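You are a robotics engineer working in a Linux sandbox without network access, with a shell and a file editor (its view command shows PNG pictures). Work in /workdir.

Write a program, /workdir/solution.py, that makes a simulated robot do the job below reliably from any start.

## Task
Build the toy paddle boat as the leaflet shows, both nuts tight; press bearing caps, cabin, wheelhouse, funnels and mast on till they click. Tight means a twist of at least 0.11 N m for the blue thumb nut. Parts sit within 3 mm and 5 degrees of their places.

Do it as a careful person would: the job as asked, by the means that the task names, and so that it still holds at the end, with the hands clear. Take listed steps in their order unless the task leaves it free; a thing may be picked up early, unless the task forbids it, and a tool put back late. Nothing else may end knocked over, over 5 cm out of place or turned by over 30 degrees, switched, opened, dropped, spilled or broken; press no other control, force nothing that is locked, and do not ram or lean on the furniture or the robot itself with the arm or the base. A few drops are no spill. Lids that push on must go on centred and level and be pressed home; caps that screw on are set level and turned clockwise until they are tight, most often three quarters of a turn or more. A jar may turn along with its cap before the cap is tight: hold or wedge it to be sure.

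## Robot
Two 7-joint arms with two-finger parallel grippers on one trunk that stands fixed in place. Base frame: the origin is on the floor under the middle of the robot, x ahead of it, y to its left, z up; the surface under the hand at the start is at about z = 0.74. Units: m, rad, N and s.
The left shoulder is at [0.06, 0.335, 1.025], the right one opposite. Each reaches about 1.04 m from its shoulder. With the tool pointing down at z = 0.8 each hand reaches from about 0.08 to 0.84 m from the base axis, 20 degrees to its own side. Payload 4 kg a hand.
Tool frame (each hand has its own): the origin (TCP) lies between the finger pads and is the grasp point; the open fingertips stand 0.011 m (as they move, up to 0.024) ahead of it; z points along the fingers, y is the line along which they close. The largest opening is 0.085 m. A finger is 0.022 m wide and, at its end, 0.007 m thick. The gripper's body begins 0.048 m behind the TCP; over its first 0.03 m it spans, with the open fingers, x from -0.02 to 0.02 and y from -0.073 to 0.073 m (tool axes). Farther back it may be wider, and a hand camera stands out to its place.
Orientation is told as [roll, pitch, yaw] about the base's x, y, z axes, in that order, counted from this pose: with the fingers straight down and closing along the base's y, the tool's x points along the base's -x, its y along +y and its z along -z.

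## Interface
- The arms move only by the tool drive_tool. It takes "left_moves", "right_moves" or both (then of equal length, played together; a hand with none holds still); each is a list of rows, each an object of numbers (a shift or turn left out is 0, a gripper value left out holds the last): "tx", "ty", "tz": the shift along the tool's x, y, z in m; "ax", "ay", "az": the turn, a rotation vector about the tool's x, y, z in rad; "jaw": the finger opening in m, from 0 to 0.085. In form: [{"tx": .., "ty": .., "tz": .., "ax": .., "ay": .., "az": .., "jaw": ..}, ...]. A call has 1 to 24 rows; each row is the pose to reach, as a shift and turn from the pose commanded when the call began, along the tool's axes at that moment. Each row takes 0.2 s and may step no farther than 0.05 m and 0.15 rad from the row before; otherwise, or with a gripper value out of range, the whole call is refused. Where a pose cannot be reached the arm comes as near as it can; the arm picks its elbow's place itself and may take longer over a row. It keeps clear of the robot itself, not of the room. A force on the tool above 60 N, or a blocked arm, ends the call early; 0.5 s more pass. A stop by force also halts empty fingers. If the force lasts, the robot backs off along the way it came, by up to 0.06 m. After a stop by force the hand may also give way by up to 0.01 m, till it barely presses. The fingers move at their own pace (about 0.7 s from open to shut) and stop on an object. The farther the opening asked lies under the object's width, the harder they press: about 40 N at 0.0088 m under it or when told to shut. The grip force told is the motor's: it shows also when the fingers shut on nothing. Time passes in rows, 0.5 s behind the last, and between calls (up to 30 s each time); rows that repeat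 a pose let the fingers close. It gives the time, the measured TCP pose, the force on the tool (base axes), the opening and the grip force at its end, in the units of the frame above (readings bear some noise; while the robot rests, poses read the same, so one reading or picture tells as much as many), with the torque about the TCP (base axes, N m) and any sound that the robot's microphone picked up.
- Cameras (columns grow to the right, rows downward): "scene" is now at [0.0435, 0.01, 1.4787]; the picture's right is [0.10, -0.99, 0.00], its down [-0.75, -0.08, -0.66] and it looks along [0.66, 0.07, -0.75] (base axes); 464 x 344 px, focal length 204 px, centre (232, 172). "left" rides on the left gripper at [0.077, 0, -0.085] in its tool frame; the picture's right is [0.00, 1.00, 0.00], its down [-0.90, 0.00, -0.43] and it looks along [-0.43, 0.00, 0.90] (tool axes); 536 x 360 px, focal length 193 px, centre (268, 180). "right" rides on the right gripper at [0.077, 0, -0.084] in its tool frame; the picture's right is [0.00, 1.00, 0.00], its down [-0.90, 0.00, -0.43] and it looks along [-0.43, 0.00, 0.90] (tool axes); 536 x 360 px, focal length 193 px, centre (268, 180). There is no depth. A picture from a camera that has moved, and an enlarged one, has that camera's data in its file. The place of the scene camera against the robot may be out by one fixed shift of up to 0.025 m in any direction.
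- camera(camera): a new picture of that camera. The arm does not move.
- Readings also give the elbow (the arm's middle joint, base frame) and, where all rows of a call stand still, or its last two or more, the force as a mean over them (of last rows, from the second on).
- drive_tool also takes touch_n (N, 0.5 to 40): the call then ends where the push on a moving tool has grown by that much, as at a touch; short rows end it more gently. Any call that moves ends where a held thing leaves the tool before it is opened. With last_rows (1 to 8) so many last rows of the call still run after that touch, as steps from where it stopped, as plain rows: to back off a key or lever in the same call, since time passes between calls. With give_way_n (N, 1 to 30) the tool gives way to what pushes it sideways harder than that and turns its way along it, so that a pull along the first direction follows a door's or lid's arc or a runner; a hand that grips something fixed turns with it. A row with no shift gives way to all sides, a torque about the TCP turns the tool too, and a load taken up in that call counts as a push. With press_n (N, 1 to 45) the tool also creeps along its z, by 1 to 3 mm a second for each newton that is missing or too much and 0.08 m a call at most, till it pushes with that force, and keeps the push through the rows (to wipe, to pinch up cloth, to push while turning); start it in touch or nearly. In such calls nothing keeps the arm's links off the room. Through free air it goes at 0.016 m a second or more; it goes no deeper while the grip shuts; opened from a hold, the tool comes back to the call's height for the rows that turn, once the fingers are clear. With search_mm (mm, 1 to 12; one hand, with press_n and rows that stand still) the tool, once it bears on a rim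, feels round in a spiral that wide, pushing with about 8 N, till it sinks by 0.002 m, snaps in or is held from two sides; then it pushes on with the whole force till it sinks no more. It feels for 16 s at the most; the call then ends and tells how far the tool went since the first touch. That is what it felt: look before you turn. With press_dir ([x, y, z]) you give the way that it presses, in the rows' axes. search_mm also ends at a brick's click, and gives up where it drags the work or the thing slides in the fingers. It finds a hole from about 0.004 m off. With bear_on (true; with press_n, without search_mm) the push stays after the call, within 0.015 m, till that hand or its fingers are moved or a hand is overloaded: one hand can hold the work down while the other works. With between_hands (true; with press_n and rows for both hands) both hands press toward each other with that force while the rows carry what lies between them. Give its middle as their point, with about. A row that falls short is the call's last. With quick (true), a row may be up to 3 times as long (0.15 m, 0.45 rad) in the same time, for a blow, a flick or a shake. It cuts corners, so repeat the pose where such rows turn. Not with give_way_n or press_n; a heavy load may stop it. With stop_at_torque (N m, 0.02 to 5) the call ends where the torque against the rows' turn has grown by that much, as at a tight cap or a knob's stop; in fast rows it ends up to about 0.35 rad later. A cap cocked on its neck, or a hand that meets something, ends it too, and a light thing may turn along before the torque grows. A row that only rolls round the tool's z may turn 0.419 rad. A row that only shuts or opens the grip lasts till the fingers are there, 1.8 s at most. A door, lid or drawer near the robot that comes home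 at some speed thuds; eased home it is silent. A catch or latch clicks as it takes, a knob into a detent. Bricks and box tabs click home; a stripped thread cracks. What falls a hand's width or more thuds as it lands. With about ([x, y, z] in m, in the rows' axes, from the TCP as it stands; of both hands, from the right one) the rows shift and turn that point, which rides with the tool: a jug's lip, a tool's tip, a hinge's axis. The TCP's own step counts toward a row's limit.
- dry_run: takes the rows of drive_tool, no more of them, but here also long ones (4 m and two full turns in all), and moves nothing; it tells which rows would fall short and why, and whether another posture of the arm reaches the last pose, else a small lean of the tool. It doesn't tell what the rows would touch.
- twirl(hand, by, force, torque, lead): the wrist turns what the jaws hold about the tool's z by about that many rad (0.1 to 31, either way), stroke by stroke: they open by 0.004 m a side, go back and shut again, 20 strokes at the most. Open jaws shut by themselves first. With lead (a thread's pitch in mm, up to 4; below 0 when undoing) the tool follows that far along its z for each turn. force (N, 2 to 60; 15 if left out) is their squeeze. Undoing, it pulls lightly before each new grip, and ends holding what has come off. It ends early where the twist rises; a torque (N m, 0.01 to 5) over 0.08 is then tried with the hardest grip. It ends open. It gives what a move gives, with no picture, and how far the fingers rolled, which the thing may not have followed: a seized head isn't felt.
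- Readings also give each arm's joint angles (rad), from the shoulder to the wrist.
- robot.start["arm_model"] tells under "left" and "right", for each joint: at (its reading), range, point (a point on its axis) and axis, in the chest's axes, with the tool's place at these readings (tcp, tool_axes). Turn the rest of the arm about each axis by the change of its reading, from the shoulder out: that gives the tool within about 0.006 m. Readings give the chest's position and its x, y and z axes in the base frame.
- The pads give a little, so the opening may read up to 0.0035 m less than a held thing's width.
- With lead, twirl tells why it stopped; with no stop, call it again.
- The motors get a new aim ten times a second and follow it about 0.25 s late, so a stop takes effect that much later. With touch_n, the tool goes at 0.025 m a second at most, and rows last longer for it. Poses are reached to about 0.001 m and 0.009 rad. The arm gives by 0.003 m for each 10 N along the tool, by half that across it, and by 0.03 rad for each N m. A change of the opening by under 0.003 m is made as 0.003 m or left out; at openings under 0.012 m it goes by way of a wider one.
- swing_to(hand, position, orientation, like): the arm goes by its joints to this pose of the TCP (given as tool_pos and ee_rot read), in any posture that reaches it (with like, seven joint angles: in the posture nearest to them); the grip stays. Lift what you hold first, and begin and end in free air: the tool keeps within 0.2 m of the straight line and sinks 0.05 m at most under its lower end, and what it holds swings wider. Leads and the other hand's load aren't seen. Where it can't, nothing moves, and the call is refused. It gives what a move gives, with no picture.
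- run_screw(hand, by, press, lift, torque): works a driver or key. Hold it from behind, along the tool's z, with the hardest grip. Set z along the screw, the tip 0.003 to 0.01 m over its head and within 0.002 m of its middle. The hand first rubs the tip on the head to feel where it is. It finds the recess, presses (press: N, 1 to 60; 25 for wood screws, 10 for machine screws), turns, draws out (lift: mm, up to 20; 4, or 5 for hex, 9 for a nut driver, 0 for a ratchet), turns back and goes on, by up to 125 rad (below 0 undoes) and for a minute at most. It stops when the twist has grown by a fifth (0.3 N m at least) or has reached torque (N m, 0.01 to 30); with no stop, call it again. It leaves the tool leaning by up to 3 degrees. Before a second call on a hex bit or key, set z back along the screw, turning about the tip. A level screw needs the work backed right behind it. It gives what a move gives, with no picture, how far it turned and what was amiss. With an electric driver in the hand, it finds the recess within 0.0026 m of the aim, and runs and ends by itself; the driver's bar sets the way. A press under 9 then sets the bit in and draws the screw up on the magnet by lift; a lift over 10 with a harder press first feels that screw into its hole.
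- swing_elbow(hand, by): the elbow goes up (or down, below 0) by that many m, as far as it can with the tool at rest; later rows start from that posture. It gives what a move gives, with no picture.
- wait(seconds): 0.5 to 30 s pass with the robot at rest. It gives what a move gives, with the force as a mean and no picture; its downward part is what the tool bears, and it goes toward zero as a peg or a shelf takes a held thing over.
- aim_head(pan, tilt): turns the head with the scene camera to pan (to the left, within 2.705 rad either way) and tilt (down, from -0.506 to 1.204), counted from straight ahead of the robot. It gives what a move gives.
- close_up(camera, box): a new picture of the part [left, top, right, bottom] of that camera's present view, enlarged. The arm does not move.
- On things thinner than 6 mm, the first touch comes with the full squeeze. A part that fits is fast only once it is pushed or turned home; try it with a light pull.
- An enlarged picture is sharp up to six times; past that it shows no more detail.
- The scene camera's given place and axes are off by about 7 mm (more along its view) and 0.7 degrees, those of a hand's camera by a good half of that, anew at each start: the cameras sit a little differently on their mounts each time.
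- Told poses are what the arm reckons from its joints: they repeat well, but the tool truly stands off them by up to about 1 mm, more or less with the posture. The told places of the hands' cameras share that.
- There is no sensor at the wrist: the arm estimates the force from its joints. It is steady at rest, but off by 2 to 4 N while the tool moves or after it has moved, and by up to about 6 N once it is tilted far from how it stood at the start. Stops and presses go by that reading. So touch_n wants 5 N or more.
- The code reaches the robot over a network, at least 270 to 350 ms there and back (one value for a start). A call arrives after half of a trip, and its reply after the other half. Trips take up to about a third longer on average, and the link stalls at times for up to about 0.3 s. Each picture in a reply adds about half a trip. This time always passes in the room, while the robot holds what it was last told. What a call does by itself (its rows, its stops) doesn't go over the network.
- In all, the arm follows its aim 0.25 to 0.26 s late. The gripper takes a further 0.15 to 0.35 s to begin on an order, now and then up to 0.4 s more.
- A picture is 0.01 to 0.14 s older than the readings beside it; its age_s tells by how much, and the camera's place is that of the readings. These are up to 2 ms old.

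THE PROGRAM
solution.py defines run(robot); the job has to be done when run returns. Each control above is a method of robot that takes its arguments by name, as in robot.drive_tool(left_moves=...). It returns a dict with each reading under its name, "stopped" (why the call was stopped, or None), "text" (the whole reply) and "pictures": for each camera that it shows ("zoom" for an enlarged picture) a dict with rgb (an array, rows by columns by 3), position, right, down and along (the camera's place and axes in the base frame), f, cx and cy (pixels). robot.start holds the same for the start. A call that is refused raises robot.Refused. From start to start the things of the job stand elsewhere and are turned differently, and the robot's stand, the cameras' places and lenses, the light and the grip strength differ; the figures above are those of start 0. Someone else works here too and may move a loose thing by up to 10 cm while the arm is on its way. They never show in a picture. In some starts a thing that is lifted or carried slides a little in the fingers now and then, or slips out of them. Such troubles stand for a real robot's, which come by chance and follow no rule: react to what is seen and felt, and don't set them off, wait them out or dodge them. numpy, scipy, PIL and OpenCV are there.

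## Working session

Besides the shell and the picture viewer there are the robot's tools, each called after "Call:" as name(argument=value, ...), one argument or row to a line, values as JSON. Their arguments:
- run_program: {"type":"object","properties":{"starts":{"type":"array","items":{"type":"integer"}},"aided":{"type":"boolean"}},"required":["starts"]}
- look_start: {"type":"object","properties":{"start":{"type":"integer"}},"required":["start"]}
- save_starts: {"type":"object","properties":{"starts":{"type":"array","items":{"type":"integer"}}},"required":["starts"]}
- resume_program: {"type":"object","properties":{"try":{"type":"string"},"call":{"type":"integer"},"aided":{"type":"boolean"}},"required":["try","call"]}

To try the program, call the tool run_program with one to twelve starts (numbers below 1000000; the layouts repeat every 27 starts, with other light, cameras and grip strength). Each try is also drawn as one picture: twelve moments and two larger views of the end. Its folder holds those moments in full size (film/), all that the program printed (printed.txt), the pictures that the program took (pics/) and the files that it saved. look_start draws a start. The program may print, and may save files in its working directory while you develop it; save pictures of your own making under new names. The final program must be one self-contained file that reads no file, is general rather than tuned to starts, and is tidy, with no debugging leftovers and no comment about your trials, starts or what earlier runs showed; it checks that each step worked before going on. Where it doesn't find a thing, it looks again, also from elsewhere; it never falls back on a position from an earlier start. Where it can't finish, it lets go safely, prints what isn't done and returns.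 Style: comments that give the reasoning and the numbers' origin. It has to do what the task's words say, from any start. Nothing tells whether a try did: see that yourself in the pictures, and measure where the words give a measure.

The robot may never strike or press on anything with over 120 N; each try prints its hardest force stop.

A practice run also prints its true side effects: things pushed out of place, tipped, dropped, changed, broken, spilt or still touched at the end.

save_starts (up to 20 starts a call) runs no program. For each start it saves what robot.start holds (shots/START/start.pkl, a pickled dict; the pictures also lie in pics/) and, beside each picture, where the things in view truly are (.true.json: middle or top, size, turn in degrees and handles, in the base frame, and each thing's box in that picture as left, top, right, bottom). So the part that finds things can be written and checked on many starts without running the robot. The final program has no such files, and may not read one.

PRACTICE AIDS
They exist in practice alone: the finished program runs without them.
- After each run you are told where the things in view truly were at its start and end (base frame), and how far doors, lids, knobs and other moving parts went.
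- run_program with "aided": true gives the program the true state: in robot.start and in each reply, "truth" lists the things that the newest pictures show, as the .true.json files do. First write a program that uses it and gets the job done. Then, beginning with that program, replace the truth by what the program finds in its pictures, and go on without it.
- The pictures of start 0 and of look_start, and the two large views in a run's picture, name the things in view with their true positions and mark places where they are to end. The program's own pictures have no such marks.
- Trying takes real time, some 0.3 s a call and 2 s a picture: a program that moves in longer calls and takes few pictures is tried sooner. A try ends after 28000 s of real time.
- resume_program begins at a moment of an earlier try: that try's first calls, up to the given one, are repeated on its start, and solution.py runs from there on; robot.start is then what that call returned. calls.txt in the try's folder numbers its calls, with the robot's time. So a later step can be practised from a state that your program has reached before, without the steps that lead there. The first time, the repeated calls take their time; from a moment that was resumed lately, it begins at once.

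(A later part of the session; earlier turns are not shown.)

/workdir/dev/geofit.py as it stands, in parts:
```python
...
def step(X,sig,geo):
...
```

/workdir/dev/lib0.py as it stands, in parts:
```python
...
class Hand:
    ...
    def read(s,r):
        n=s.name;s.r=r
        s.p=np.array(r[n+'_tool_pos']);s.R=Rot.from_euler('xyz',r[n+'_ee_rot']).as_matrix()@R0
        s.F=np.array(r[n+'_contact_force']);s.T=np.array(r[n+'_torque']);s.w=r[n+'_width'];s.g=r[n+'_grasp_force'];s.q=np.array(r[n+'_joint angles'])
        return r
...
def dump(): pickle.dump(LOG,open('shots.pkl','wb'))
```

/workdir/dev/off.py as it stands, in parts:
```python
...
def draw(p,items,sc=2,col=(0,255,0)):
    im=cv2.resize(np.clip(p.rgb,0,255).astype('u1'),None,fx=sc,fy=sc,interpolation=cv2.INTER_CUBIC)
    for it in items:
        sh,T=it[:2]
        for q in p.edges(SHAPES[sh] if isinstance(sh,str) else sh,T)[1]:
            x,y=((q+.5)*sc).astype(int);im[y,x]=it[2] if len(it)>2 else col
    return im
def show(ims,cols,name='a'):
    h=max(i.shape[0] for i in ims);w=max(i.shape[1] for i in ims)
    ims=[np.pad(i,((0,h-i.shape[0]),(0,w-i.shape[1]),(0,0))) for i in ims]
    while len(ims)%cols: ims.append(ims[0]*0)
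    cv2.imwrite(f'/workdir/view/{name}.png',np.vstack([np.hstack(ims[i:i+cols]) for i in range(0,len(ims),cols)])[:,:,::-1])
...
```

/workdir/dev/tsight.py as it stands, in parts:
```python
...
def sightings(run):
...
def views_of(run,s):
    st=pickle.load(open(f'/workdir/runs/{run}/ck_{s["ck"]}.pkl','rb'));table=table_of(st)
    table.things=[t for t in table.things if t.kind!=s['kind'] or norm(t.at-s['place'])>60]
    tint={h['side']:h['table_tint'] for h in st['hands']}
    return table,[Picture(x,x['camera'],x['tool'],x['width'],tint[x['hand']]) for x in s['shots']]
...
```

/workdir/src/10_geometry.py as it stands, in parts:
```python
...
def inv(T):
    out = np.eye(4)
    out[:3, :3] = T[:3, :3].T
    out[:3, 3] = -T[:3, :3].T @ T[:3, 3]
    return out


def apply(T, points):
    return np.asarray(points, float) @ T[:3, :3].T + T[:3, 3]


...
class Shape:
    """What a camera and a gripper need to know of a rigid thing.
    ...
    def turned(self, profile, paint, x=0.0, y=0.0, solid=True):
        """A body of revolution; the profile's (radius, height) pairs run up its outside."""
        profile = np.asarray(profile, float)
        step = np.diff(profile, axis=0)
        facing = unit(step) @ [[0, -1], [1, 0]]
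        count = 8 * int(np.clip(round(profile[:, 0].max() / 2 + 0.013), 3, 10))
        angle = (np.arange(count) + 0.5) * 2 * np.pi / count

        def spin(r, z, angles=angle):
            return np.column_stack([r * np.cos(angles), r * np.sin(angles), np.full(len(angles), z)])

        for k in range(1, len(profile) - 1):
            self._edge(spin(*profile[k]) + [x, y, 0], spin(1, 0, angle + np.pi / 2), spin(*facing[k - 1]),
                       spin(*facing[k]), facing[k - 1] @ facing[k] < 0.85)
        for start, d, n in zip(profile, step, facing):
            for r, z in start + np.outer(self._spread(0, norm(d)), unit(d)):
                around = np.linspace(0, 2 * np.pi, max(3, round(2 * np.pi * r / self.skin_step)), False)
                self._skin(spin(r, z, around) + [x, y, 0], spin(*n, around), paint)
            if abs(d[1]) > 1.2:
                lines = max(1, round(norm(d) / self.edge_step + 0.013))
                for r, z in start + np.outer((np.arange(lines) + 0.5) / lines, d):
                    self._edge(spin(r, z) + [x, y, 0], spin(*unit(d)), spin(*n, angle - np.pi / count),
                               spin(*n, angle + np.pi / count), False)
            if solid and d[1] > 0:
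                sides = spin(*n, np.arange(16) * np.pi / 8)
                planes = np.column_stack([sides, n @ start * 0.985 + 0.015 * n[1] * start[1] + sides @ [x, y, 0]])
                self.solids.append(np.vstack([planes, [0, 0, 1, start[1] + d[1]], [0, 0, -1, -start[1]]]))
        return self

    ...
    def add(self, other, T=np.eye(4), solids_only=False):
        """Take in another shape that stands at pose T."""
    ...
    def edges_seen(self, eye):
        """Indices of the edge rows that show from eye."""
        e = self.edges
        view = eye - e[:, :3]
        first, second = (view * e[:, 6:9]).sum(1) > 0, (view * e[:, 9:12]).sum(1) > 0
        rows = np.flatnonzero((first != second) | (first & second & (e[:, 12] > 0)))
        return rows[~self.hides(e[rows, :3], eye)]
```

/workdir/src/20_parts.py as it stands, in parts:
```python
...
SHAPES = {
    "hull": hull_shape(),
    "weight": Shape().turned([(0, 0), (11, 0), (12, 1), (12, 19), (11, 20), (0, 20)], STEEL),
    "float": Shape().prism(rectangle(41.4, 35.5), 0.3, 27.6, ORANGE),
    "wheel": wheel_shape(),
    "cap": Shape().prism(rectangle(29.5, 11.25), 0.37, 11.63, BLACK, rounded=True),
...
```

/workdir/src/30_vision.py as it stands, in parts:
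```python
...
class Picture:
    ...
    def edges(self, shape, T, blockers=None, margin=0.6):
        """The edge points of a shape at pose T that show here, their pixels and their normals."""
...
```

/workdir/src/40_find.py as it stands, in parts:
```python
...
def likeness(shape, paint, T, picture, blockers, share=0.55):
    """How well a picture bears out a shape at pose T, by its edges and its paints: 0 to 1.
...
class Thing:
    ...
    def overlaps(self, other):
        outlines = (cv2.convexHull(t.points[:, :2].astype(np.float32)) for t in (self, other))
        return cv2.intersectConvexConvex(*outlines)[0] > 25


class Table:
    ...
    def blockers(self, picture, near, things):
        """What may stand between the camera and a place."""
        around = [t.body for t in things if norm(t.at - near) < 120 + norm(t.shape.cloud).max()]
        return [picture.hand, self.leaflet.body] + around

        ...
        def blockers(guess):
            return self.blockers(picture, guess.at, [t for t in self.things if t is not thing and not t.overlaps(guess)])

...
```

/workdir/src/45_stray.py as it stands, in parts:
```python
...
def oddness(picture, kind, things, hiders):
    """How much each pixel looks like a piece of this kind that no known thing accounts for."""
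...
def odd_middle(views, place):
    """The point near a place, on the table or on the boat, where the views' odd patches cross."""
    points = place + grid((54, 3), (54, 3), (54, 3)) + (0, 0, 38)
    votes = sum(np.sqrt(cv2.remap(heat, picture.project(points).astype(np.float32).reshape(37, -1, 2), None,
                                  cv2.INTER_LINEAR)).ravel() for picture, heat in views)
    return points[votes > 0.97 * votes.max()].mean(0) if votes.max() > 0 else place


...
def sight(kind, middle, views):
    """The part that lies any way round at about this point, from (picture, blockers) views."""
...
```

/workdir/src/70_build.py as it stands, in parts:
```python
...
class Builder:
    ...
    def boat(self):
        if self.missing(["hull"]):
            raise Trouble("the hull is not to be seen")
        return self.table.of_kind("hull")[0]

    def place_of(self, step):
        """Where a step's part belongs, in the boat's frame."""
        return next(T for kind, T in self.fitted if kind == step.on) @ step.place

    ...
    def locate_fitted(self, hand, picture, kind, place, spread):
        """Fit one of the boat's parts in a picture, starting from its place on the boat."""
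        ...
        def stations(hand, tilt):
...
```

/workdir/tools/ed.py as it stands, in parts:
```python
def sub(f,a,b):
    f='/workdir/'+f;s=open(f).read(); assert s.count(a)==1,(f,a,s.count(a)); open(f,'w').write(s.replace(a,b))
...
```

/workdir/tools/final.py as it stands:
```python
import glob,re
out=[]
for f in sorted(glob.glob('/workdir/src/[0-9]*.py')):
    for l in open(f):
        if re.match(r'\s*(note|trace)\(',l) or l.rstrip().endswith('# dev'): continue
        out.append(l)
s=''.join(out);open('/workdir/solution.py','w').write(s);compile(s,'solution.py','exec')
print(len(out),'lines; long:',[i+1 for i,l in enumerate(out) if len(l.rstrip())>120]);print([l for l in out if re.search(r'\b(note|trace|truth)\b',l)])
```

```bash
cd /workdir; sed -n 331,620p src/70_build.py; cat src/80_run.py
```

```text
        berth = plan_berth(self.hands, boat, self.table, leave)
        note("berth", berth[:3, 3], yaw_of(berth), stud_reach(self.hands, berth))
        gain = norm(berth[:3, 3] - boat.at) if len(leave) else stud_reach(self.hands, berth).min() - reach
        grips = [BOAT_GRIPS[kind] for kind, _ in self.fitted if kind in BOAT_GRIPS][-1]
        plan = plan_move(self.hands, boat, berth, self.table, grips) if gain > 10 else None
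        if not plan:
            return
        hand = plan.hand
        self.use(hand)
        self.travel(hand, self.over_boat(hand, boat.T @ plan.take), jaw=60)
        self.locate_boat(hand)
        self.grasp(plan)
        hand.move(berth @ inv(boat.T) @ hand.aim, step=8)
        boat.T = berth
        self.let_go(hand)
        self.locate_boat(hand)

    # ------------------------------------------------------------ fitting a part

    def aim(self, hand, step):
        """From a close look, the tool pose that puts the held part in its place."""
        place = self.place_of(step)
        seat = apply(self.boat.T @ place, grid((24, 24), (24, 24)))
        picture = hand.look(np.vstack([self.near_load(hand), seat]))
        self.measure_load(hand, picture, lifted=True)
        base = self.locate_fitted(hand, picture, step.on, place @ inv(step.place), (0.7, 0.7, 0.15, 0.001, 0.001, 0.005))
        return base.T @ step.place @ inv(hand.load.T)

    def lower(self, hand, step, seated):
        """Ease the part over its peg or into its pocket; True once it has gone down all the way."""
        hand.sound = ""
        hand.move(shifted(seated, (0, 0, step.travel + 14)))
        hand.move(shifted(seated, (0, 0, step.travel + 3)))
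        note("off", hand.at - seated[:3, 3], turn_of(hand.T @ inv(seated)) * 1000)
        touched = hand.creep(shifted(seated, (0, 0, -7)), 5)
        note("depth", step.kind, touched, hand.at - seated[:3, 3])
        # Heights are good to 2 mm; a part that lands on a peg or a rim stays 4 mm higher or more.
        limit = seated[2, 3] + REST[step.fit] + min(2.7, (step.travel - REST[step.fit]) / 2)
        # A firmer push slides it off a chamfer. Only on a rim is it worth feeling round, for that
        # drags the light boat along.
        for options in ({}, {"search_mm": 3}):
            if touched and hand.at[2] > limit:
                hand.press(10, **options)
                note("search", step.kind, options, hand.at - seated[:3, 3])
        return touched and hand.at[2] <= limit

    def press_home(self, hand, step, seated):
        """Press harder and harder; True once the part clicks, False if it skids off instead."""
        start = hand.at
        for force in (14, 22, 30, 38, 45):
            if hand.clicked or norm((hand.at - start)[:2]) > 2.5 or hand.at[2] < seated[2, 3] - 4:
                break
            hand.press(force)
            note("press", step.kind, force, hand.at - seated[:3, 3], hand.clicked)
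        hand.press(4)
        return hand.clicked

    def confirm(self, hand, kind, place):
        """See that a part that was let go lies in its place; looks twice before it says no."""
        for _ in range(2):
            T = self.boat.T @ place
            seen = self.locate_fitted(hand, hand.look(apply(T, SHAPES[kind].cloud * 1.3)), kind, place,
                                      (1.5, 1.5, 1.0, 0.02, 0.02, 0.02))
            # One view is good to some 3 mm; off its peg or pocket a part is 5 mm high or more.
            if seen.support > 0.5 and np.abs(seen.at - T[:3, 3]).max() < 4.5:
                return
            hand.move(self.over_boat(hand, hand.T))
            self.locate_boat(hand)
        raise Trouble(f"the {kind} doesn't lie in its place")

    def fit(self, step):
        """Bring a part, put it in its place, and press it home if it is one that clicks."""
        if len(self.fitted) == 1:
            self.shift_boat()
        place = self.place_of(step)
        hand = self.take(step.kind, lambda: self.boat.T @ place)
        holder = None

        def view(height, back=0):
            T = shifted(self.boat.T @ place @ inv(hand.load.T), (0, 0, height))
            return shifted(T, -back * unit(T[:3, 0] * (1, 1, 0)))

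        back = 90 if step.kind == "deck" else 0     # the deck hides the hull unless it is held back
        self.travel(hand, self.over_boat(hand, view(0, back)))
        self.locate_boat(hand)
        hand.move(self.over_boat(hand, view(0, back)))
        if step.kind == "cap":      # the stern's arms overhang, so a push on them would tip the hull
            holder = self.other(hand)
            self.hold_boat(holder, [(68, 0, FLOOR)], [view(0), hand.T])
        for _ in range(3):
            hand.move(view(step.travel + 22, back))
            seated = self.aim(hand, step)
            if self.lower(hand, step, seated) and (step.fit != "click" or self.press_home(hand, step, seated)):
                break
            hand.move(self.over_boat(hand, shifted(hand.T, (0, 0, seated[2, 3] - hand.at[2]))))
            hand.move(self.over_boat(hand, view(0, back)))
            self.locate_boat(hand)
        else:
            raise Trouble(f"the {step.kind} doesn't go into its place")
        self.boat.T = shifted(self.boat.T, (hand.at - seated[:3, 3]) * (1, 1, 0))     # it went along with the part
        self.let_go(hand)
        if holder:
            self.unhold(holder)
        if step.fit != "click":     # a click has told already
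            self.thread_left = REST[step.fit]
            self.confirm(hand, step.kind, shifted(place, (0, 0, self.thread_left)))
        self.fitted.append((step.kind, self.place_of(step)))
        self.table.left[step.kind] -= 1
        self.boat.shape = self.table.shapes["hull"] = Shape().add(self.boat.shape).add(SHAPES[step.kind], self.place_of(step))

    def tighten(self, step):
        """Run a nut down with the hand on its side of the boat while the other one holds the boat."""
        self.shift_boat()
        place, grip = self.place_of(step), GRIPS["nut"][0]
        side = (self.boat.T @ place)[1, 3] - apply(self.boat.T, (np.mean(STUDS), 0, 0))[1]
        hand = self.hands[int(side < 0)]

        def stance(at):
            # The strokes run clockwise from here, so the camera stays on the side away from the other hand.
            T = grip_pose(grip, hand.outward(flat(*at)) + 1.05 + 1.3 * hand.sign)
            return shifted(T, at)

        self.use(hand)
        self.travel(hand, self.over_boat(hand, stance((self.boat.T @ place)[:3, 3])), jaw=40)
        self.locate_boat(hand)
        T = stance((self.boat.T @ place)[:3, 3])
        spots = [(-92, -28), (-92, 28)] if place[0, 3] > 0 else [(70, -24), (70, 24), (91, 0)]
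        self.hold_boat(self.other(hand), [(x, y, RIM + DECK_TOP) for x, y in spots],
                       [T @ pose((0, 0, -up), (0, 0, roll)) for roll in np.linspace(0, 2.7, 7) for up in (0, 30)])
        for _ in range(8):
            hand.move(shifted(T, (0, 0, 20)), jaw=grip.width + 10)
            picture = hand.look(apply(self.boat.T @ place, grid((22, 22), (22, 22), (20, 20))))
            nut = self.locate_fitted(hand, picture, "nut", shifted(place, (0, 0, max(self.thread_left, 0))),
                                     (1.5, 1.5, 0.3, 0.004, 0.004, 0))
            T = stance(nut.at)
            if hand.creep(T, 7, step=4):
                raise Trouble("the fingers met something on their way down to the nut")
            reply = self.robot.twirl(hand=hand.side, by=15, force=15, torque=TIGHT, lead=PITCH)
            hand.read(reply)
            self.thread_left -= PITCH * reply["fingers rolled"] / (2 * np.pi)
            note("twirl", self.thread_left, reply["fingers rolled"], hand.at - T[:3, 3], yaw_of(T), yaw_of(hand.T))
            hand.move(shifted(hand.T, (0, 0, 20)))
            # Tight only if a fresh grip can't turn it on, and only at the end of the thread.
            if "rose" in str(reply["stopped"]) and reply["fingers rolled"] < 0.3:
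                if self.thread_left > 1.5:
                    raise Trouble("the nut jams before it is down")
                self.unhold(self.other(hand))
                return
        raise Trouble("the nut does not get tight")

    # ------------------------------------------------------------ fallen and boxed-in parts

    def look_round(self, kind, place):
        """The part of this kind that lies any way round near a place, or None."""
        def stations(hand, tilt):
            # The tool keeps its attitude, so that the camera's errors are the same in all four views.
            heading = flat(place[0], place[1], TABLE_Z + 280, hand.outward(flat(*place)))
            T = tool_pose((0, 0, 0), yaw_of(heading), tilt)
            eyes = apply(heading, [(-120, 0, 0), (0, 105, 0), (70, 0, 0), (0, -105, 0)])
            poses = [shifted(T, eye - (T @ hand.mount)[:3, 3]) for eye in eyes]
            return hand, [P for P in poses if hand.spare_reach(P) > 10 and hand.manages(P)
                          and clearance(P, 85, self.table.leaflet.points, 20) > 15]

        nearer = sorted(self.hands, key=lambda hand: norm(hand.shoulder - place))
        hand, poses = max((stations(*each) for each in product(nearer, (0.3, 0.15, 0.45, 0.6))), key=lambda s: len(s[1]))
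        if len(poses) < 2:
            return None
        self.use(hand)
        reach = 30 + norm(SHAPES[kind].cloud - SHAPES[kind].middle).max()
        heats = []
        for T in poses:
            self.travel(hand, T, jaw=85)
            picture = hand.look(place + grid((reach, reach), (reach, reach)))
            hiders = self.hiders(hand, picture) + [self.table.leaflet.body]
            heats.append((picture, oddness(picture, kind, self.table.things, hiders)))
        middle = odd_middle(heats, place)
        thing = sight(kind, middle, [(p, self.table.blockers(p, middle, self.table.things)) for p, _ in heats])
        note("sight", kind, place, middle, thing.score, thing.T[2, :3], apply(thing.T, thing.shape.middle), thing.points[:, 2].min())
        for picture, _ in heats: trace(picture, thing.shape, thing.T, None)  # dev
        # A half-hidden part scores down to 0.15; what scores as much by chance hangs in the air.
        points = thing.points
        rests = points[:, 2].min() < TABLE_Z + 1 or cKDTree(self.table.points()).query(points)[0].min() < 4
        return thing if rests and thing.score > 0.6 * Table.SURE else None

    def relocate(self, plan, T):
        """Carry out one of plan_rescues' plans; gives the part as it is seen at its new place."""
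        hand, thing = plan.hand, plan.thing
        note("rescue", thing.kind, hand.side, plan.cost, plan.grip, plan.opening, "take", (thing.T @ plan.take)[2, :3], yaw_of(thing.T @ plan.take), "put", (T @ plan.take)[2, :3], yaw_of(T @ plan.take), T[:3, 3], T[2, :3])
        self.use(hand)
        self.travel(hand, shifted(thing.T @ plan.take, (0, 0, 55)), jaw=max(plan.opening, 60))
        picture = hand.look(np.vstack([thing.points - 7, thing.points + 7]))
        blockers = self.table.blockers(picture, thing.at, [t for t in self.table.things if t is not thing])
        start = hunt(thing.shape, [thing.T], grid((6, 0.7), (6, 0.7)), picture, blockers, 0.7)
        seen = refine(thing.shape, Guess(thing.T, (3, 3, 0.3, 1e-4, 1e-4, 0.02)), picture, blockers, start)
        note("stray", seen.support, seen.at - thing.at)
        trace(picture, thing.shape, seen.T, blockers)
        if seen.support < 0.4:
            raise Trouble(f"the {thing.kind} is not where it lay")
        thing.T = seen.T
        self.lift_off(plan)
        self.set_down(hand, T @ inv(hand.load.T), room=20)
        thing = self.look_round(thing.kind, apply(T, thing.shape.middle))
        if not thing:
            raise Trouble(f"the {plan.thing.kind} is not where it was put")
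        self.table.things.append(standing(thing) or thing)
        return self.table.things[-1]

    def bring_out(self, thing):
        """Stand a part up at a free place, by quarter turns; if it is boxed in, move a neighbour first."""
        for _ in range(6):
            loose = sorted((t for t in self.table.things if t.kind != "hull" and norm(t.at - thing.at) < 120),
                           key=lambda t: (t is not thing, norm(t.at - thing.at)))
            plan, T = next((found for t in loose for found in plan_rescues(self.hands, t, self.table)), (None, None))
            if not plan:
                if thing.points[:, 2].min() < TABLE_Z + 1:      # the boat may be what is in the way
                    self.shift_boat(leave=thing.points[::20])
                break
            moved = self.relocate(plan, T)
            if plan.thing is thing:
                thing = moved
                if standing(thing):
                    return
        raise Trouble(f"no hand can get the {thing.kind} out and upright")

    # ------------------------------------------------------------ the whole job

    def free_hands(self):
        """Take the hands off the boat, put back what they hold and park them."""
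        for hand in self.hands:
            hand.set_jaw(None)      # for fresh readings
            if hand.squeeze < 8 or hand.width < 3:
                hand.load = None
            if not hand.load and hand.at[2] < 950:
                if hand.width > 2:
                    hand.set_jaw(hand.width + 4)
                hand.rise(70)
        for hand in self.hands:
            if hand.load:
                hand.rise(25)
                self.use(hand)
                self.set_down(hand, hand.home)
        for hand in self.hands:
            self.park(hand)

    def recover(self, kind):
        """After trouble with a part of this kind: look everything over again and stand up what has fallen."""
        table = self.table
        before = list(table.things)
        self.free_hands()
        table.things = table.of_kind("hull")
        views = self.survey()
        if self.missing(["hull"]):      # something may lie on it
            table.things += [t for t in before if t.kind == "hull"]
        # A cap or a nut that has turned over looks much the same from afar.
        doubtful = [t for t in table.of_kind(kind) if t.kind != "hull" and all(norm(t.at - b.at) > 6 for b in before)]
        for thing in doubtful:
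            table.things.remove(thing)
            seen = self.look_round(kind, thing.at + thing.shape.middle[2] * UP)
            table.things.append(seen and standing(seen) or seen or thing)
        for lost in self.missing(PINCHES):
            heats = [(picture, oddness(picture, lost, table.things, hiders)) for picture, hiders in views]
            note("odd", lost, [p[:2] for p in odd_places(heats)[:9]])
            for place in odd_places(heats)[:6]:
                seen = self.look_round(lost, place) if self.missing([lost]) else None
                if seen:
                    table.things.append(standing(seen) or seen)
        while fallen := [t for t in table.things if t.kind != "hull" and not standing(t)]:
            self.bring_out(fallen[0])
        if self.missing([kind]):        # the one place that no camera sees is under the stern
            self.shift_boat(leave=apply(self.boat.T, grid((25, 25), (40, 40)) + (AXLE_X, 0, 0)))

    def persist(self, action, step):
        """Do a step, putting things right and trying again after each mishap."""
        for hand in self.hands:
            hand.tried = []
        for attempt in range(8):
            try:
                if attempt:
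                    self.recover(step.kind)
                return action(step)
            except (Trouble, self.robot.Refused) as trouble:
                note("TROUBLE", trouble)
                print(f"Trouble with the {step.kind}: {trouble}.")
        raise Trouble(f"the {step.kind} could not be fitted")


def run(robot):
    builder = Builder(robot)
    jobs = []
    for step in STEPS:
        jobs += [(builder.fit, step)] + [(builder.tighten, step)] * (step.fit == "screw")
    try:
        builder.get_ready()
        while jobs:
            builder.persist(*jobs[0])
            jobs.pop(0)
        print("The boat is built.")
    except (Trouble, robot.Refused) as trouble:
        print(f"Stopped: {trouble}. Not done:", ", ".join(f"{action.__name__} {step.kind}" for action, step in jobs))
    try:
        if builder.table:
            builder.free_hands()
    except (Trouble, robot.Refused) as trouble:
        print(f"The hands could not be parked: {trouble}.")
```

```bash
cd /workdir; cat dev/tsight.py; cat tools/ed.py; ls runs/031_start81 runs/032_start88 | head -40; ls runs/025_start81 | head -30
```

```text
# replay the sightings of logged runs: tsight.py NAME run[:first:last] ...
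exec(open('/workdir/dev/off.py').read())
import os,re
def note(*a):
    if os.environ.get('V'): print(*[round(float(x),2) if isinstance(x,(float,np.floating)) else x for x in a])
def table_of(st):
    t=Table(st['leaflet']);whole=Shape()
    for k,T in st['fitted']: whole.add(SHAPES[k],T)
    t.shapes['hull']=whole;t.left=st['left'];t.things=[Thing(k,t.shapes[k],T,s) for k,T,s in st['things']];return t
def sightings(run):
    L=open(f'/workdir/runs/{run}/log.txt').read().split('\n');S=pickle.load(open(f'/workdir/runs/{run}/shots.pkl','rb'))
    idx=[];ck=None;out=[];wide={}
    for l in L:
        if m:=re.search(r'checkpoint .* call (\d+)',l): ck=m[1]
        if m:=re.search(r'picture (\d+) zoom ([\d.]+)',l):
            idx.append(int(m[1]))
            if m[2]=='1.0': wide[S[idx[-1]]['hand']]=idx[-1]
        elif l.startswith('* sight'):
            m=re.match(r'\* sight (.*?) \[(.*?)\] \[(.*?)\] ([\d.]+) \[(.*?)\] \[(.*?)\]',l)
            f=lambda s:np.array(s.split(),float)
            out.append(dict(kind=m[1],place=f(m[2]),score=float(m[4]),up=f(m[5]),at=f(m[6]),shots=[S[i] for i in idx[-4:]],idx=idx[-4:],ck=ck));idx=[]
        elif l.startswith('*') and not l.startswith('*    pose'): idx=[]
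    return out
def views_of(run,s):
    st=pickle.load(open(f'/workdir/runs/{run}/ck_{s["ck"]}.pkl','rb'));table=table_of(st)
    table.things=[t for t in table.things if t.kind!=s['kind'] or norm(t.at-s['place'])>60]
    tint={h['side']:h['table_tint'] for h in st['hands']}
    return table,[Picture(x,x['camera'],x['tool'],x['width'],tint[x['hand']]) for x in s['shots']]
if __name__=='__main__':
  prev=0;ims=[];only=os.environ.get('K','').split(',')
  for arg in sys.argv[2:]:
    run,*sel=arg.split(':')
    for n,s in enumerate(sightings(run)):
        if sel and str(n) not in sel[0].split(','): continue
        if only!=[''] and s['kind'] not in only: continue
        if s['score']<float(os.environ.get('MIN',0)) or (n and os.environ.get('MIN') and norm(s['at']-prev)<3): continue
        prev=s['at']
        table,ps=views_of(run,s);kind=s['kind'];t0=time.time()
        if os.environ.get('LIST'):
            print(run,n,kind,s['place'].round(),s['score'],s['up'],s['at'].round(),s['idx']);items=[];sc=s['score']
        else:
            heats=[(p,oddness(p,kind,table.things,[p.hand,table.leaflet.body])) for p in ps]
            mid=odd_middle(heats,s['place']);t=sight(kind,mid,[(p,table.blockers(p,mid,table.things)) for p in ps])
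            views=[(p,table.blockers(p,t.at,table.things)) for p in ps]
            print(run,n,kind,'was %.2f'%s['score'],s['up'],s['at'].round(),'now %.2f'%t.score,t.T[2,:3],apply(t.T,t.shape.middle).round(),'ev %.0f'%evidence(t.shape,t.T,views),'low %.1f'%(t.points[:,2].min()-740),'%.0fs'%(time.time()-t0),flush=True);items=[(t.shape,t.T)];sc=t.score
        k=float(os.environ.get('SC',.6))
        im=cv2.resize(draw(ps[min(1,len(ps)-1)],items,1)[:,60:476],None,fx=k,fy=k,interpolation=cv2.INTER_AREA);cv2.putText(im,f'{run[-2:]}:{n} {kind} {sc:.2f}',(4,14),0,.5,(255,255,0));ims.append(im)
  show(ims,int(4.8/k),sys.argv[1])
def sub(f,a,b):
    f='/workdir/'+f;s=open(f).read(); assert s.count(a)==1,(f,a,s.count(a)); open(f,'w').write(s.replace(a,b))
def between(f,a,b,new):
    "replace from the start of a up to the start of b"
    f='/workdir/'+f;s=open(f).read();assert s.count(a)==1,(a,s.count(a));i=s.index(a);j=s.index(b,i+1) if b else len(s);open(f,'w').write(s[:i]+new+s[j:])
G,P,V,F,H,L,B=['src/'+n for n in ('10_geometry.py','20_parts.py','30_vision.py','40_find.py','50_hand.py','60_plan.py','70_build.py')]
runs/031_start81:
calls.pkl
calls.txt
film
film.png
log.txt
pics
printed.txt
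shots.pkl
solution.py

runs/032_start88:
calls.pkl
calls.txt
film
film.png
log.txt
pics
printed.txt
shots.pkl
solution.py
calls.pkl
calls.txt
ck_1001.pkl
ck_1121.pkl
ck_1165.pkl
ck_1242.pkl
ck_1248.pkl
ck_1318.pkl
ck_1352.pkl
ck_1394.pkl
ck_143.pkl
ck_1447.pkl
ck_1468.pkl
ck_1479.pkl
ck_1566.pkl
ck_1576.pkl
ck_1624.pkl
ck_1672.pkl
ck_1720.pkl
ck_1768.pkl
ck_1827.pkl
ck_1849.pkl
ck_1874.pkl
ck_188.pkl
ck_1896.pkl
ck_1919.pkl
ck_1943.pkl
ck_233.pkl
ck_278.pkl
ck_328.pkl
```

```bash
cd /workdir; cp solution.py /tmp/sol_dev_prev.py; python3 tools/final.py; awk 'length>120{print FILENAME": "FNR": "$0}' solution.py; cat tools/mk.sh; cat dev/harness.py; cat dev/inject.py; cat dev/full.py
```

```text
2013 lines; long: [792, 1747, 1826, 1881]
[]
solution.py: 792:             return self.blockers(picture, guess.at, [t for t in self.things if t is not thing and not t.overlaps(guess)])
solution.py: 1747:         base = self.locate_fitted(hand, picture, step.on, place @ inv(step.place), (0.7, 0.7, 0.15, 0.001, 0.001, 0.005))
solution.py: 1826:         self.boat.shape = self.table.shapes["hull"] = Shape().add(self.boat.shape).add(SHAPES[step.kind], self.place_of(step))
solution.py: 1881:         hand, poses = max((stations(*each) for each in product(nearer, (0.3, 0.15, 0.45, 0.6))), key=lambda s: len(s[1]))
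#!/bin/bash
# mk.sh [experiment.py]: development build of solution.py
cd /workdir; cat src/[0-9]*.py "$@" dev/harness.py > solution.py; python3 -m py_compile solution.py


# ======== development harness (not in the final program) ========
import pickle, time, traceback
np.set_printoptions(precision=2, suppress=True, linewidth=220)
SHOTS = []
def log(*a):
    with open('log.txt', 'a') as f: print(*a, file=f)
class Spy:
    def __init__(s, robot):
        s._r = robot; s.start = robot.start; s.Refused = robot.Refused; s.n = 0; s.truth = robot.start.get('truth'); s.calls=[]
    def __getattr__(s, name):
        def call(**kw):
            r = getattr(s._r, name)(**kw); s.n += 1
            if r.get('truth'): s.truth = r['truth']
            s.calls.append((name,kw,{k:v for k,v in r.items() if k!='pictures'}))
            if name not in ('camera', 'close_up'):
                side = kw.get('hand') or ('right' if 'right_moves' in kw else 'left')
                extra = [l for l in r['text'].split('\n') if not l.startswith(('left_', 'right_', 'chest', 'head', 'time_s', 'left joints', 'right joints'))]
                opts = {k: v for k, v in kw.items() if not k.endswith('_moves') and k not in('hand','press_dir')}
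                rows = kw.get(side + '_moves')
                if rows: opts['n'] = len(rows); opts['d'] = [round(rows[-1].get(k, 0) * 1000, 1) for k in ('tx', 'ty', 'tz', 'az')]; opts['jaw'] = rows[-1].get('jaw')
                log('  #%d' % (s.n+BASE), side[0], name[:5], *['%s=%s'%kv for kv in opts.items() if kv[1] is not None], '->', np.array(r[side + '_tool_pos']) * 1000, 'F', r[side + '_contact_force'], 'Tz', r[side + '_torque'][2], 'w', round(r[side + '_width'] * 1000, 1), r[side + '_grasp_force'], (r['stopped'] or '')[:60], [e[:300] for e in extra if not e.startswith('stopped in')] or '')
            return r
        return call
_look = Hand.look
def look(self, *a, **k):
    p = _look(self, *a, **k)
    SHOTS.append(dict(rgb=p.rgb.astype('u1'), f=p.f, cx=p.centre[0] + .5, cy=p.centre[1] + .5, camera=p.camera, tool=p.tool, width=p.width, hand=self.side, tag='#%d' % (self.robot.n+BASE), truth=self.robot.truth))
    log('  #%d picture %d zoom %.1f' % (self.robot.n+BASE, len(SHOTS) - 1, p.f / 193.4)); p.index = len(SHOTS) - 1
    return p
Hand.look = look
_run = run
def run(robot):
    spy = Spy(robot)
    try: _run(spy)
    except BaseException:
        log(traceback.format_exc()); print(traceback.format_exc()[-400:])
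    finally:
        pickle.dump(SHOTS, open('shots.pkl', 'wb')); pickle.dump(spy.calls, open('calls.pkl', 'wb'))
def note(*a): log('*',*[round(float(x),3) if isinstance(x,(float,np.floating)) else x for x in a])
def trace(p,shape,T,blockers):
    SHOTS[p.index].setdefault('marks',[]).append(p.edges(shape,T,blockers)[1].astype('f4'))
def save(b,name):
    "checkpoint for resume_program"
    st=dict(hands=[{k:v for k,v in vars(h).items() if k not in('robot','load')} for h in b.hands],fitted=b.fitted,left=b.table.left,leaflet=b.table.leaflet.T,
        things=[(t.kind,t.T,t.score) for t in b.table.things],loads=[h.load and (h.load.kind,h.load.T) for h in b.hands],extra=getattr(b,'extra',None),
        more={k:v for k,v in vars(b).items() if k not in('robot','hands','table','fitted','extra')})
    n=b.robot.n+BASE;pickle.dump(st,open('ck_%d.pkl'%n,'wb'));log('== checkpoint',name,'call',n)
def restore(robot):
    import base64
    st=pickle.loads(base64.b64decode(STATE));b=Builder.__new__(Builder);b.robot=robot;b.hands=[]
    for d,l in zip(st['hands'],st['loads']):
        h=Hand.__new__(Hand);vars(h).update(d);h.robot=robot;h.aim=d.get('aim',d['T']);h.tried=[];h.upper_arm=d.get('upper_arm',420.9);h.forearm=d.get('forearm',314.4);h.load=l and Thing(l[0],SHAPES[l[0]],l[1]);b.hands.append(h)
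    b.fitted=st['fitted'];b.table=Table(st['leaflet']);b.table.left=st['left'];b.extra=st['extra'];vars(b).update(st['more'])
    whole=Shape()
    for k,T in b.fitted: whole.add(SHAPES[k],T)
    b.table.shapes['hull']=whole
    b.table.things=[Thing(k,b.table.shapes[k],T,s) for k,T,s in st['things']]
    return b
STATE=None;BASE=0
# development test: the hand lets go of some parts on purpose while carrying them
ARMED=[];DROPS=4
_move=Hand.move
def _dropping_move(self,T,jaw=None,**k):
    if self.load and ARMED and norm((T[:3,3]-self.at)[:2])>25:
        share=ARMED[0]
        if share>1: ARMED[0]=share-1
        else:
            ARMED.pop();poses=self.line(T,40)[:20]+[T]*3;cut=int(share*(len(poses)-3))
            if cut: self.drive(poses[:cut])
            self.drive(poses[cut:cut+4],min(85,self.width+22));note('DEV DROP',self.load.kind,self.at)
            raise Trouble('let go on purpose')
    return _move(self,T,jaw,**k)
Hand.move=_dropping_move
_recover=Builder.recover
def _saving_recover(b,kind):
    b.extra['recover']=kind;save(b,'recover '+kind);b.extra['recover']=None
    _recover(b,kind);note('recovered',kind)
Builder.recover=_saving_recover
def run(robot):
    if STATE:
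        b=restore(robot)
        if b.extra['recover']:
            kind=b.extra['recover'];b.extra['recover']=None;b.extra['drops'].pop(b.extra['k'],None)
            try: _recover(b,kind);note('recovered',kind)
            except Trouble as e:
                note('TROUBLE',e)
                try: _recover(b,kind)
                except Trouble as e: note('TROUBLE',e)
            if ONLY: b.persist(b.fit,STEPS[b.extra['k']]);b.free_hands();return
    else:
        b=Builder(robot);b.get_ready()
        rng=np.random.default_rng(int(abs(b.boat.at[0]*700+b.boat.at[1]*100)))
        b.extra=dict(k=0,recover=None,drops={int(k):rng.uniform(0,1.4) for k in rng.choice(len(STEPS),DROPS,replace=False)})
        note('drops',b.extra['drops']);save(b,'survey')
    for k,step in list(enumerate(STEPS))[b.extra['k']:]:
        note('=== step',k,step.kind);b.extra['k']=k
        ARMED[:]=[b.extra['drops'].pop(k)] if k in b.extra['drops'] else []
        try:
            b.persist(b.fit,step)
            if step.fit=='screw': b.persist(b.tighten,step)
        except Trouble as e:
            note('GIVEN UP',step.kind);print('GIVEN UP',step.kind)
            if step.kind in('deck','cabin','wheelhouse'): break
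            b.free_hands();b.table.left[step.kind]-=1;b.table.things=[t for t in b.table.things if standing(t)]
        b.extra['k']=k+1;save(b,'step %d'%k)
    b.free_hands()
ONLY=True
def go(b,first=0,last=99):
    for k,step in list(enumerate(STEPS))[first:last]:
        note('=== step',k,step.kind)
        b.persist(b.fit,step)
        if step.fit=='screw':
            save(b,'nut set %d'%k);b.persist(b.tighten,step)
        save(b,'step %d'%k)
    b.free_hands()
def run(robot):
    if STATE:
        b=restore(robot);go(b,len(b.fitted)-1)
    else:
        b=Builder(robot);b.get_ready();save(b,'survey');go(b)
```

```bash
cd /workdir; cat > /tmp/e1.py <<'EOF'
exec(open('/workdir/tools/ed.py').read())
sub(F,"""            return self.blockers(picture, guess.at, [t for t in self.things if t is not thing and not t.overlaps(guess)])
""","""            others = [t for t in self.things if t is not thing and not t.overlaps(guess)]
            return self.blockers(picture, guess.at, others)
""")
sub(B,"""        base = self.locate_fitted(hand, picture, step.on, place @ inv(step.place), (0.7, 0.7, 0.15, 0.001, 0.001, 0.005))
""","""        spread = (0.7, 0.7, 0.15, 0.001, 0.001, 0.005)
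        base = self.locate_fitted(hand, picture, step.on, place @ inv(step.place), spread)
""")
sub(B,"""        self.fitted.append((step.kind, self.place_of(step)))
        self.table.left[step.kind] -= 1
        self.boat.shape = self.table.shapes["hull"] = Shape().add(self.boat.shape).add(SHAPES[step.kind], self.place_of(step))
""","""        self.fitted.append((step.kind, place))
        self.table.left[step.kind] -= 1
        self.boat.shape = self.table.shapes["hull"] = Shape().add(self.boat.shape).add(SHAPES[step.kind], place)
""")
sub(B,"""        hand, poses = max((stations(*each) for each in product(nearer, (0.3, 0.15, 0.45, 0.6))), key=lambda s: len(s[1]))
""","""        choices = [stations(hand, tilt) for hand, tilt in product(nearer, (0.3, 0.15, 0.45, 0.6))]
        hand, poses = max(choices, key=lambda choice: len(choice[1]))
""")
s=open('/workdir/dev/tsight.py').read()
s=s.replace("""    st=pickle.load(open(f'/workdir/runs/{run}/ck_{s["ck"]}.pkl','rb'))""","""    DEF={'031_start81':'025_start81/ck_434.pkl','032_start88':'025_start88/ck_711.pkl'}
    st=pickle.load(open(f'/workdir/runs/{run}/ck_{s["ck"]}.pkl' if s['ck'] else '/workdir/runs/'+DEF[run],'rb'))""")
open('/workdir/dev/tsight.py','w').write(s)
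EOF
python3 /tmp/e1.py; python3 tools/final.py; export OMP_NUM_THREADS=1; (time python3 dev/tsight.py a 031_start81:2) 2>&1 | tail -8 & (time python3 dev/tsight.py b 032_start88:0,1) 2>&1 | tail -8; wait
```

```text
2016 lines; long: []
[]
031_start81 2 cap was 0.00 [-0.93  0.29  0.23] [634. 154. 789.] now 0.08 [-0.43  0.89  0.11] [632. 143. 785.] ev -4 low 33.4 37s

real	0m37.169s
user	0m36.499s
sys	0m0.515s
032_start88 0 funnel was 0.02 [-0.49 -0.12  0.86] [718. -55. 809.] now 0.12 [-0.95  0.    0.32] [714. -54. 810.] ev 61 low 55.5 30s
032_start88 1 funnel was 0.01 [-0.51 -0.12  0.85] [706. -53. 807.] now 0.05 [ 0.47 -0.09 -0.88] [707. -54. 808.] ev 40 low 46.8 28s

real	0m58.289s
user	0m56.619s
sys	0m1.246s
```

View /workdir/view/b.png

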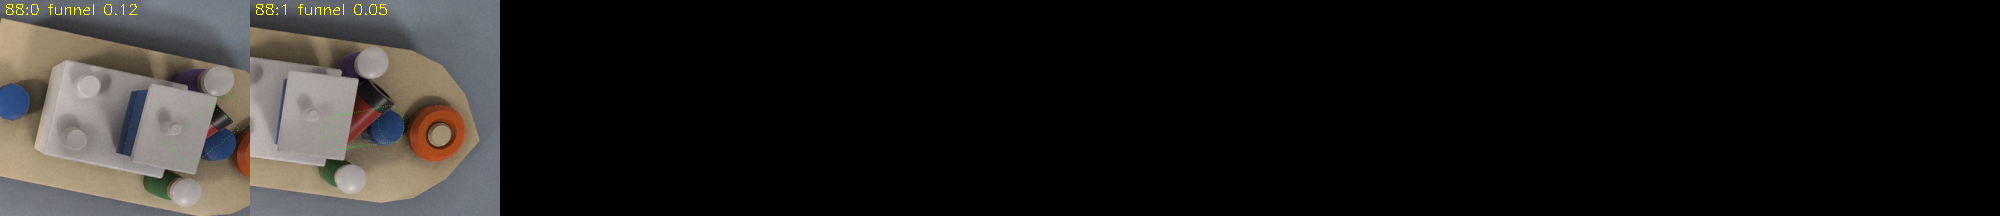

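```bash
cd /workdir; export OMP_NUM_THREADS=1; V=1 python3 dev/tsight.py b 032_start88:0 2>&1 | tail -45; grep -n "^\*" runs/032_start88/log.txt | grep -v pose | head -40
```

```text
   pose 0.0 99.78 66.56 [713.35 -51.27 798.64]
   pose 0.0 14.22 88.96 [713.28 -45.02 805.36]
   pose 0.02 32.86 164.09 [708.13 -52.97 808.71]
   pose 0.0 14.07 111.21 [708.72 -46.56 810.7 ]
   pose 0.0 35.13 100.86 [707.06 -51.27 802.82]
   pose 0.0 65.56 116.28 [713.8  -51.5  799.05]
   pose 0.0 37.24 100.68 [707.06 -51.3  802.93]
   pose 0.0 32.93 111.95 [703.99 -50.52 802.06]
   pose 0.05 50.31 165.92 [711.49 -53.   806.16]
   pose 0.05 11.7 79.53 [709.82 -47.23 811.87]
   pose 0.0 100.78 66.64 [713.34 -51.25 798.64]
   pose 0.0 66.16 116.24 [713.81 -51.5  799.04]
   pose 0.0 103.91 66.64 [713.32 -51.27 798.64]
   pose 0.0 101.3 66.45 [713.34 -51.31 798.6 ]
   pose 0.12 59.2 71.55 [714.23 -54.48 810.41]
   pose 0.0 48.99 128.22 [711.86 -51.41 800.15]
   pose 0.06 50.07 164.86 [710.59 -52.73 805.87]
   pose 0.0 99.36 66.7 [713.33 -51.25 798.65]
   pose 0.12 61.2 71.6 [714.22 -54.48 810.4 ]
   pose 0.0 64.84 116.23 [713.76 -51.49 799.16]
   pose 0.0 53.07 100.98 [719.82 -45.85 811.09]
   pose 0.08 32.84 149.55 [718.67 -55.13 809.03]
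   pose 0.0 35.88 80.36 [720.83 -46.15 810.51]
   pose 0.03 18.54 12.21 [710.5  -46.31 819.41]
   pose 0.12 58.59 71.36 [714.25 -54.49 810.43]
   pose 0.0 25.46 108.92 [714.57 -54.33 809.54]
   pose 0.01 -2.3 17.94 [714.49 -54.47 810.42]
   pose 0.02 -2.88 160.67 [714.48 -54.53 810.52]
   pose 0.0 13.24 91.85 [714.56 -54.22 810.15]
   pose 0.03 2.7 90.18 [714.22 -54.77 810.8 ]
032_start88 0 funnel was 0.02 [-0.49 -0.12  0.86] [718. -55. 809.] now 0.12 [-0.95  0.    0.32] [714. -54. 810.] ev 61 low 55.5 29s
38:* survey ['funnel'] hull:0.50(705,-35) funnel:0.44(694,-247) mast:0.45(579,-245)
39:* odd funnel [array([712.37, -25.28]), array([724.63, -73.65]), array([634.63,  93.53])]
79:* sight funnel [712.37 -25.28 760.  ] [711.25 -52.66 810.75] 0.024 [-0.49 -0.12  0.86] [718.4  -54.9  808.66] 787.558
118:* sight funnel [724.63 -73.65 760.  ] [709.63 -52.18 804.92] 0.005 [-0.51 -0.12  0.85] [706.36 -53.31 807.07] 786.016
158:* sight funnel [634.63  93.53 760.  ] [634.63 106.73 777.6 ] 0.063 [-0.1  -0.01  1.  ] [637.17  99.33 776.58] 756.804
159:* spare [42.89 20.76]
160:* berth [655.94 -85.47 740.38] -0.877 [84.91 68.49]
163:* boat 0.865 [705.57 -35.88 740.26] -1.325 [-0.38 -0.41 -0.12] [-1.57 -0.59]
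171:* boat 0.87 [656.83 -85.97 740.04] -0.875 [ 0.89 -0.5  -0.35] [-1.61 -1.39]
172:* recovered funnel
206:* survey ['funnel'] hull:0.49(657,-84) funnel:0.42(694,-246) mast:0.52(579,-246)
207:* plan funnel right 4.183 20.8 32.8 tilt 0.149 yaw 0.262 -0.614
212:* inspect funnel [(0.862, array([0.11, 0.1 , 0.17]), 0.0)]
217:* load funnel 0.835 [0.04 0.12 0.06] [ 3.51 -3.22  0.  ] [0.16 0.13 0.14]
221:* boat 0.869 [656.81 -84.7  740.24] -0.877 [-0.74 -0.15 -0.24] [2.  0.5]
225:* load funnel 0.948 [ 0.06 -0.03  0.25] [-0.45  1.18  0.  ] [0.13 0.12 0.31]
226:* fitted cabin 0.852 [-0.13  0.01 -0.  ] [ 0.11 -0.22  1.54]
229:* off [ 0.09 -0.18 11.82] [-2.35 -3.16 -1.62]
231:* depth funnel True [ 0.19 -0.28  2.12]
233:* press funnel 14 [0.39 0.02 1.92] False
235:* press funnel 22 [ 0.39 -0.08  0.02] True
```

```bash
cd /workdir; export OMP_NUM_THREADS=1; cat dev/off.py; cat > /tmp/t1.py <<'EOF'
import sys
__name__='x'
exec(open('/workdir/dev/tsight.py').read())
run='032_start88';s=sightings(run)[0];table,ps=views_of(run,s);kind='funnel'
heats=[(p,oddness(p,kind,table.things,[p.hand,table.leaflet.body])) for p in ps]
mid=odd_middle(heats,s['place']);views=[(p,table.blockers(p,mid,table.things)) for p in ps]
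L=[]
_ev=evidence
def evidence(shape,T,v):
    e=_ev(shape,T,v);L.append((e,T));return e
sight(kind,mid,views)
e,T=max(L,key=lambda l:l[0]);print(e,T);pickle.dump(T,open('/tmp/T88.pkl','wb'))
sh=SHAPES[kind]
for p,b in views:
    print(len(sh.edges_seen(apply(inv(T),p.eye))),[len(p.edges(sh,T,b,margin=m)[1]) for m in (0.6,1,2)],[likeness(sh,None,T,p,b,share=x) for x in (.25,.15,.05)])
show([draw(p,[(sh,T)],1) for p in ps],2,'a')
EOF
python3 /tmp/t1.py
```

```text
# offline helpers: load the sources and saved pictures
import glob,pickle,json,time,sys
for _f in sorted(glob.glob('/workdir/src/[0-9]*.py')): exec(compile(open(_f).read(),_f,'exec'))
np.set_printoptions(precision=2,suppress=True,linewidth=200)
NAMES={'red boat hull':'hull','steel ballast weight':'weight','orange float block':'float','yellow paddle wheel':'wheel','cream deck':'deck','green sailor':'green sailor','purple sailor':'purple sailor','orange life ring':'ring','black bearing cap':'cap','blue thumb nut':'nut','white cabin':'cabin','blue wheelhouse':'wheelhouse','red funnel':'funnel','yellow mast':'mast'}
def pics(run):
    out=[]
    for s in pickle.load(open(f'/workdir/runs/{run}/shots.pkl','rb')):
        p=Picture(s,s['camera'],s['tool'],s['width']);p.side=s['hand'];p.truth=s['truth'];p.info=s;out.append(p)
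    return out
def tpose(t):
    k=NAMES.get(t['name']) or ('mast' if 'mast' in t['name'] else None)
    if k is None: return None,None
    T=flat(t['centre'][0]*1e3,t['centre'][1]*1e3,740,np.radians(t['yaw']))
    if k=='hull':T=T@flat(27.5,0)
    if k=='wheelhouse':T=T@flat(-1,0)
    return k,T
def truths(run):
    out=[];other={}
    for n,kw,r in pickle.load(open(f'/workdir/runs/{run}/calls.pkl','rb')):
        for t in r.get('truth') or []:
            if 'centre' not in t: continue
            k,T=tpose(t)
            if k is None: other[t['name']]=t;continue
            if not any(k==a and norm(T[:3,3]-b[:3,3])<5 for a,b in out): out.append((k,T))
    return out,other
def draw(p,items,sc=2,col=(0,255,0)):
    im=cv2.resize(np.clip(p.rgb,0,255).astype('u1'),None,fx=sc,fy=sc,interpolation=cv2.INTER_CUBIC)
    for it in items:
        sh,T=it[:2]
        for q in p.edges(SHAPES[sh] if isinstance(sh,str) else sh,T)[1]:
            x,y=((q+.5)*sc).astype(int);im[y,x]=it[2] if len(it)>2 else col
    return im
def show(ims,cols,name='a'):
    h=max(i.shape[0] for i in ims);w=max(i.shape[1] for i in ims)
    ims=[np.pad(i,((0,h-i.shape[0]),(0,w-i.shape[1]),(0,0))) for i in ims]
    while len(ims)%cols: ims.append(ims[0]*0)
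    cv2.imwrite(f'/workdir/view/{name}.png',np.vstack([np.hstack(ims[i:i+cols]) for i in range(0,len(ims),cols)])[:,:,::-1])
SURVEYS=[d.split('/')[-1] for d in sorted(glob.glob('/workdir/runs/01[12]_*'))]
105.18772 [[  0.39   0.3    0.87 696.81]
 [ -0.12   0.95  -0.27 -46.17]
 [ -0.92   0.     0.4  790.97]
 [  0.     0.     0.     1.  ]]
113 [62, 46, 0] [None, None, None]
123 [26, 17, 0] [None, None, None]
165 [77, 44, 0] [None, None, None]
165 [107, 58, 0] [None, None, None]
```

```bash
cd /workdir; export OMP_NUM_THREADS=1; cat > /tmp/e2.py <<'EOF'
exec(open('/workdir/tools/ed.py').read())
sub(G,"""            if solid and d[1] > 0:
""","""            if solid and n[0] > 0.3:        # a flatter cone hides little, but spreads far when it is grown
""")
EOF
python3 /tmp/e2.py; (python3 dev/tsight.py a 031_start81:2 2>&1 | tail -3) & python3 dev/tsight.py b 032_start88:0,1 2>&1 | tail -3; wait; cat dev/tres.py
```

```text
031_start81 2 cap was 0.00 [-0.93  0.29  0.23] [634. 154. 789.] now 0.08 [-0.43  0.89  0.11] [632. 143. 785.] ev -4 low 33.4 35s
032_start88 0 funnel was 0.02 [-0.49 -0.12  0.86] [718. -55. 809.] now 0.43 [-0.91 -0.    0.41] [713. -51. 799.] ev 158 low 42.3 28s
032_start88 1 funnel was 0.01 [-0.51 -0.12  0.85] [706. -53. 807.] now 0.42 [-0.91 -0.12  0.4 ] [713. -51. 798.] ev 190 low 42.3 29s
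exec(open('/workdir/dev/off.py').read())
def note(*a):pass
class R: pass
r=R();r.start=pickle.load(open('/workdir/shots/0/start.pkl','rb'))
hands=[Hand(r,'left'),Hand(r,'right')];rng=np.random.default_rng(int(sys.argv[1]))
for kind in sys.argv[2:] or PINCHES:
  for rep in range(3):
    o,oth=truths(SURVEYS[rng.integers(len(SURVEYS))]);tb=Table(flat(930,50,740,0))
    order=[s.kind for s in STEPS];keep=order[order.index(kind)+1:]+['hull']
    tb.things=[Thing(k,SHAPES[k],T) for k,T in o if k in keep];sh=SHAPES[kind]
    tree=cKDTree(tb.points()[:,:2])
    while True:
        R0=flat(yaw=rng.uniform(0,7))@[pose(turn=(np.pi/2,0,0)),pose(turn=(0,np.pi/2,0)),pose(turn=(np.pi,0,0))][rep]
        if kind=='wheel': R0=flat(yaw=rng.uniform(0,7))@pose(turn=(1.0,0,0))@pose(turn=(0,rng.uniform(0,7),0))
        if kind=='deck': R0=flat(yaw=rng.uniform(0,7))@pose(turn=(.1,.1,0))
        T=shifted(R0,(rng.uniform(560,820),rng.uniform(-300,400),740-apply(R0,sh.cloud)[:,2].min()))
        if tree.query(apply(T,sh.cloud)[:,:2])[0].min()>1: break
    t=Thing(kind,sh,T);out='%-13s %d (%d,%d) gap %d:'%(kind,rep,*t.at[:2],tree.query(t.points[:,:2])[0].min());t0=time.time()
    for k in range(5):
        if standing(t): out+=' UP';break
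        tb.things.append(t);p,T=next(plan_rescues(hands,t,tb),(None,None));tb.things.remove(t)
        if not p: out+=' NONE';break
        A,Bb=t.T@p.take,T@p.take
        out+=' [%s%.0f ax%d %.2f/%.1f>%.2f/%.1f (%d,%d)]'%(p.hand.side[0],p.cost,p.grip.axis,np.arcsin(A[2,0]),wrap(yaw_of(A)-p.hand.outward(A)),np.arcsin(Bb[2,0]),wrap(yaw_of(Bb)-p.hand.outward(Bb)),*T[:2,3]);t=Thing(kind,sh,T)
    print(out,'%.0fs'%(time.time()-t0),flush=True)
```

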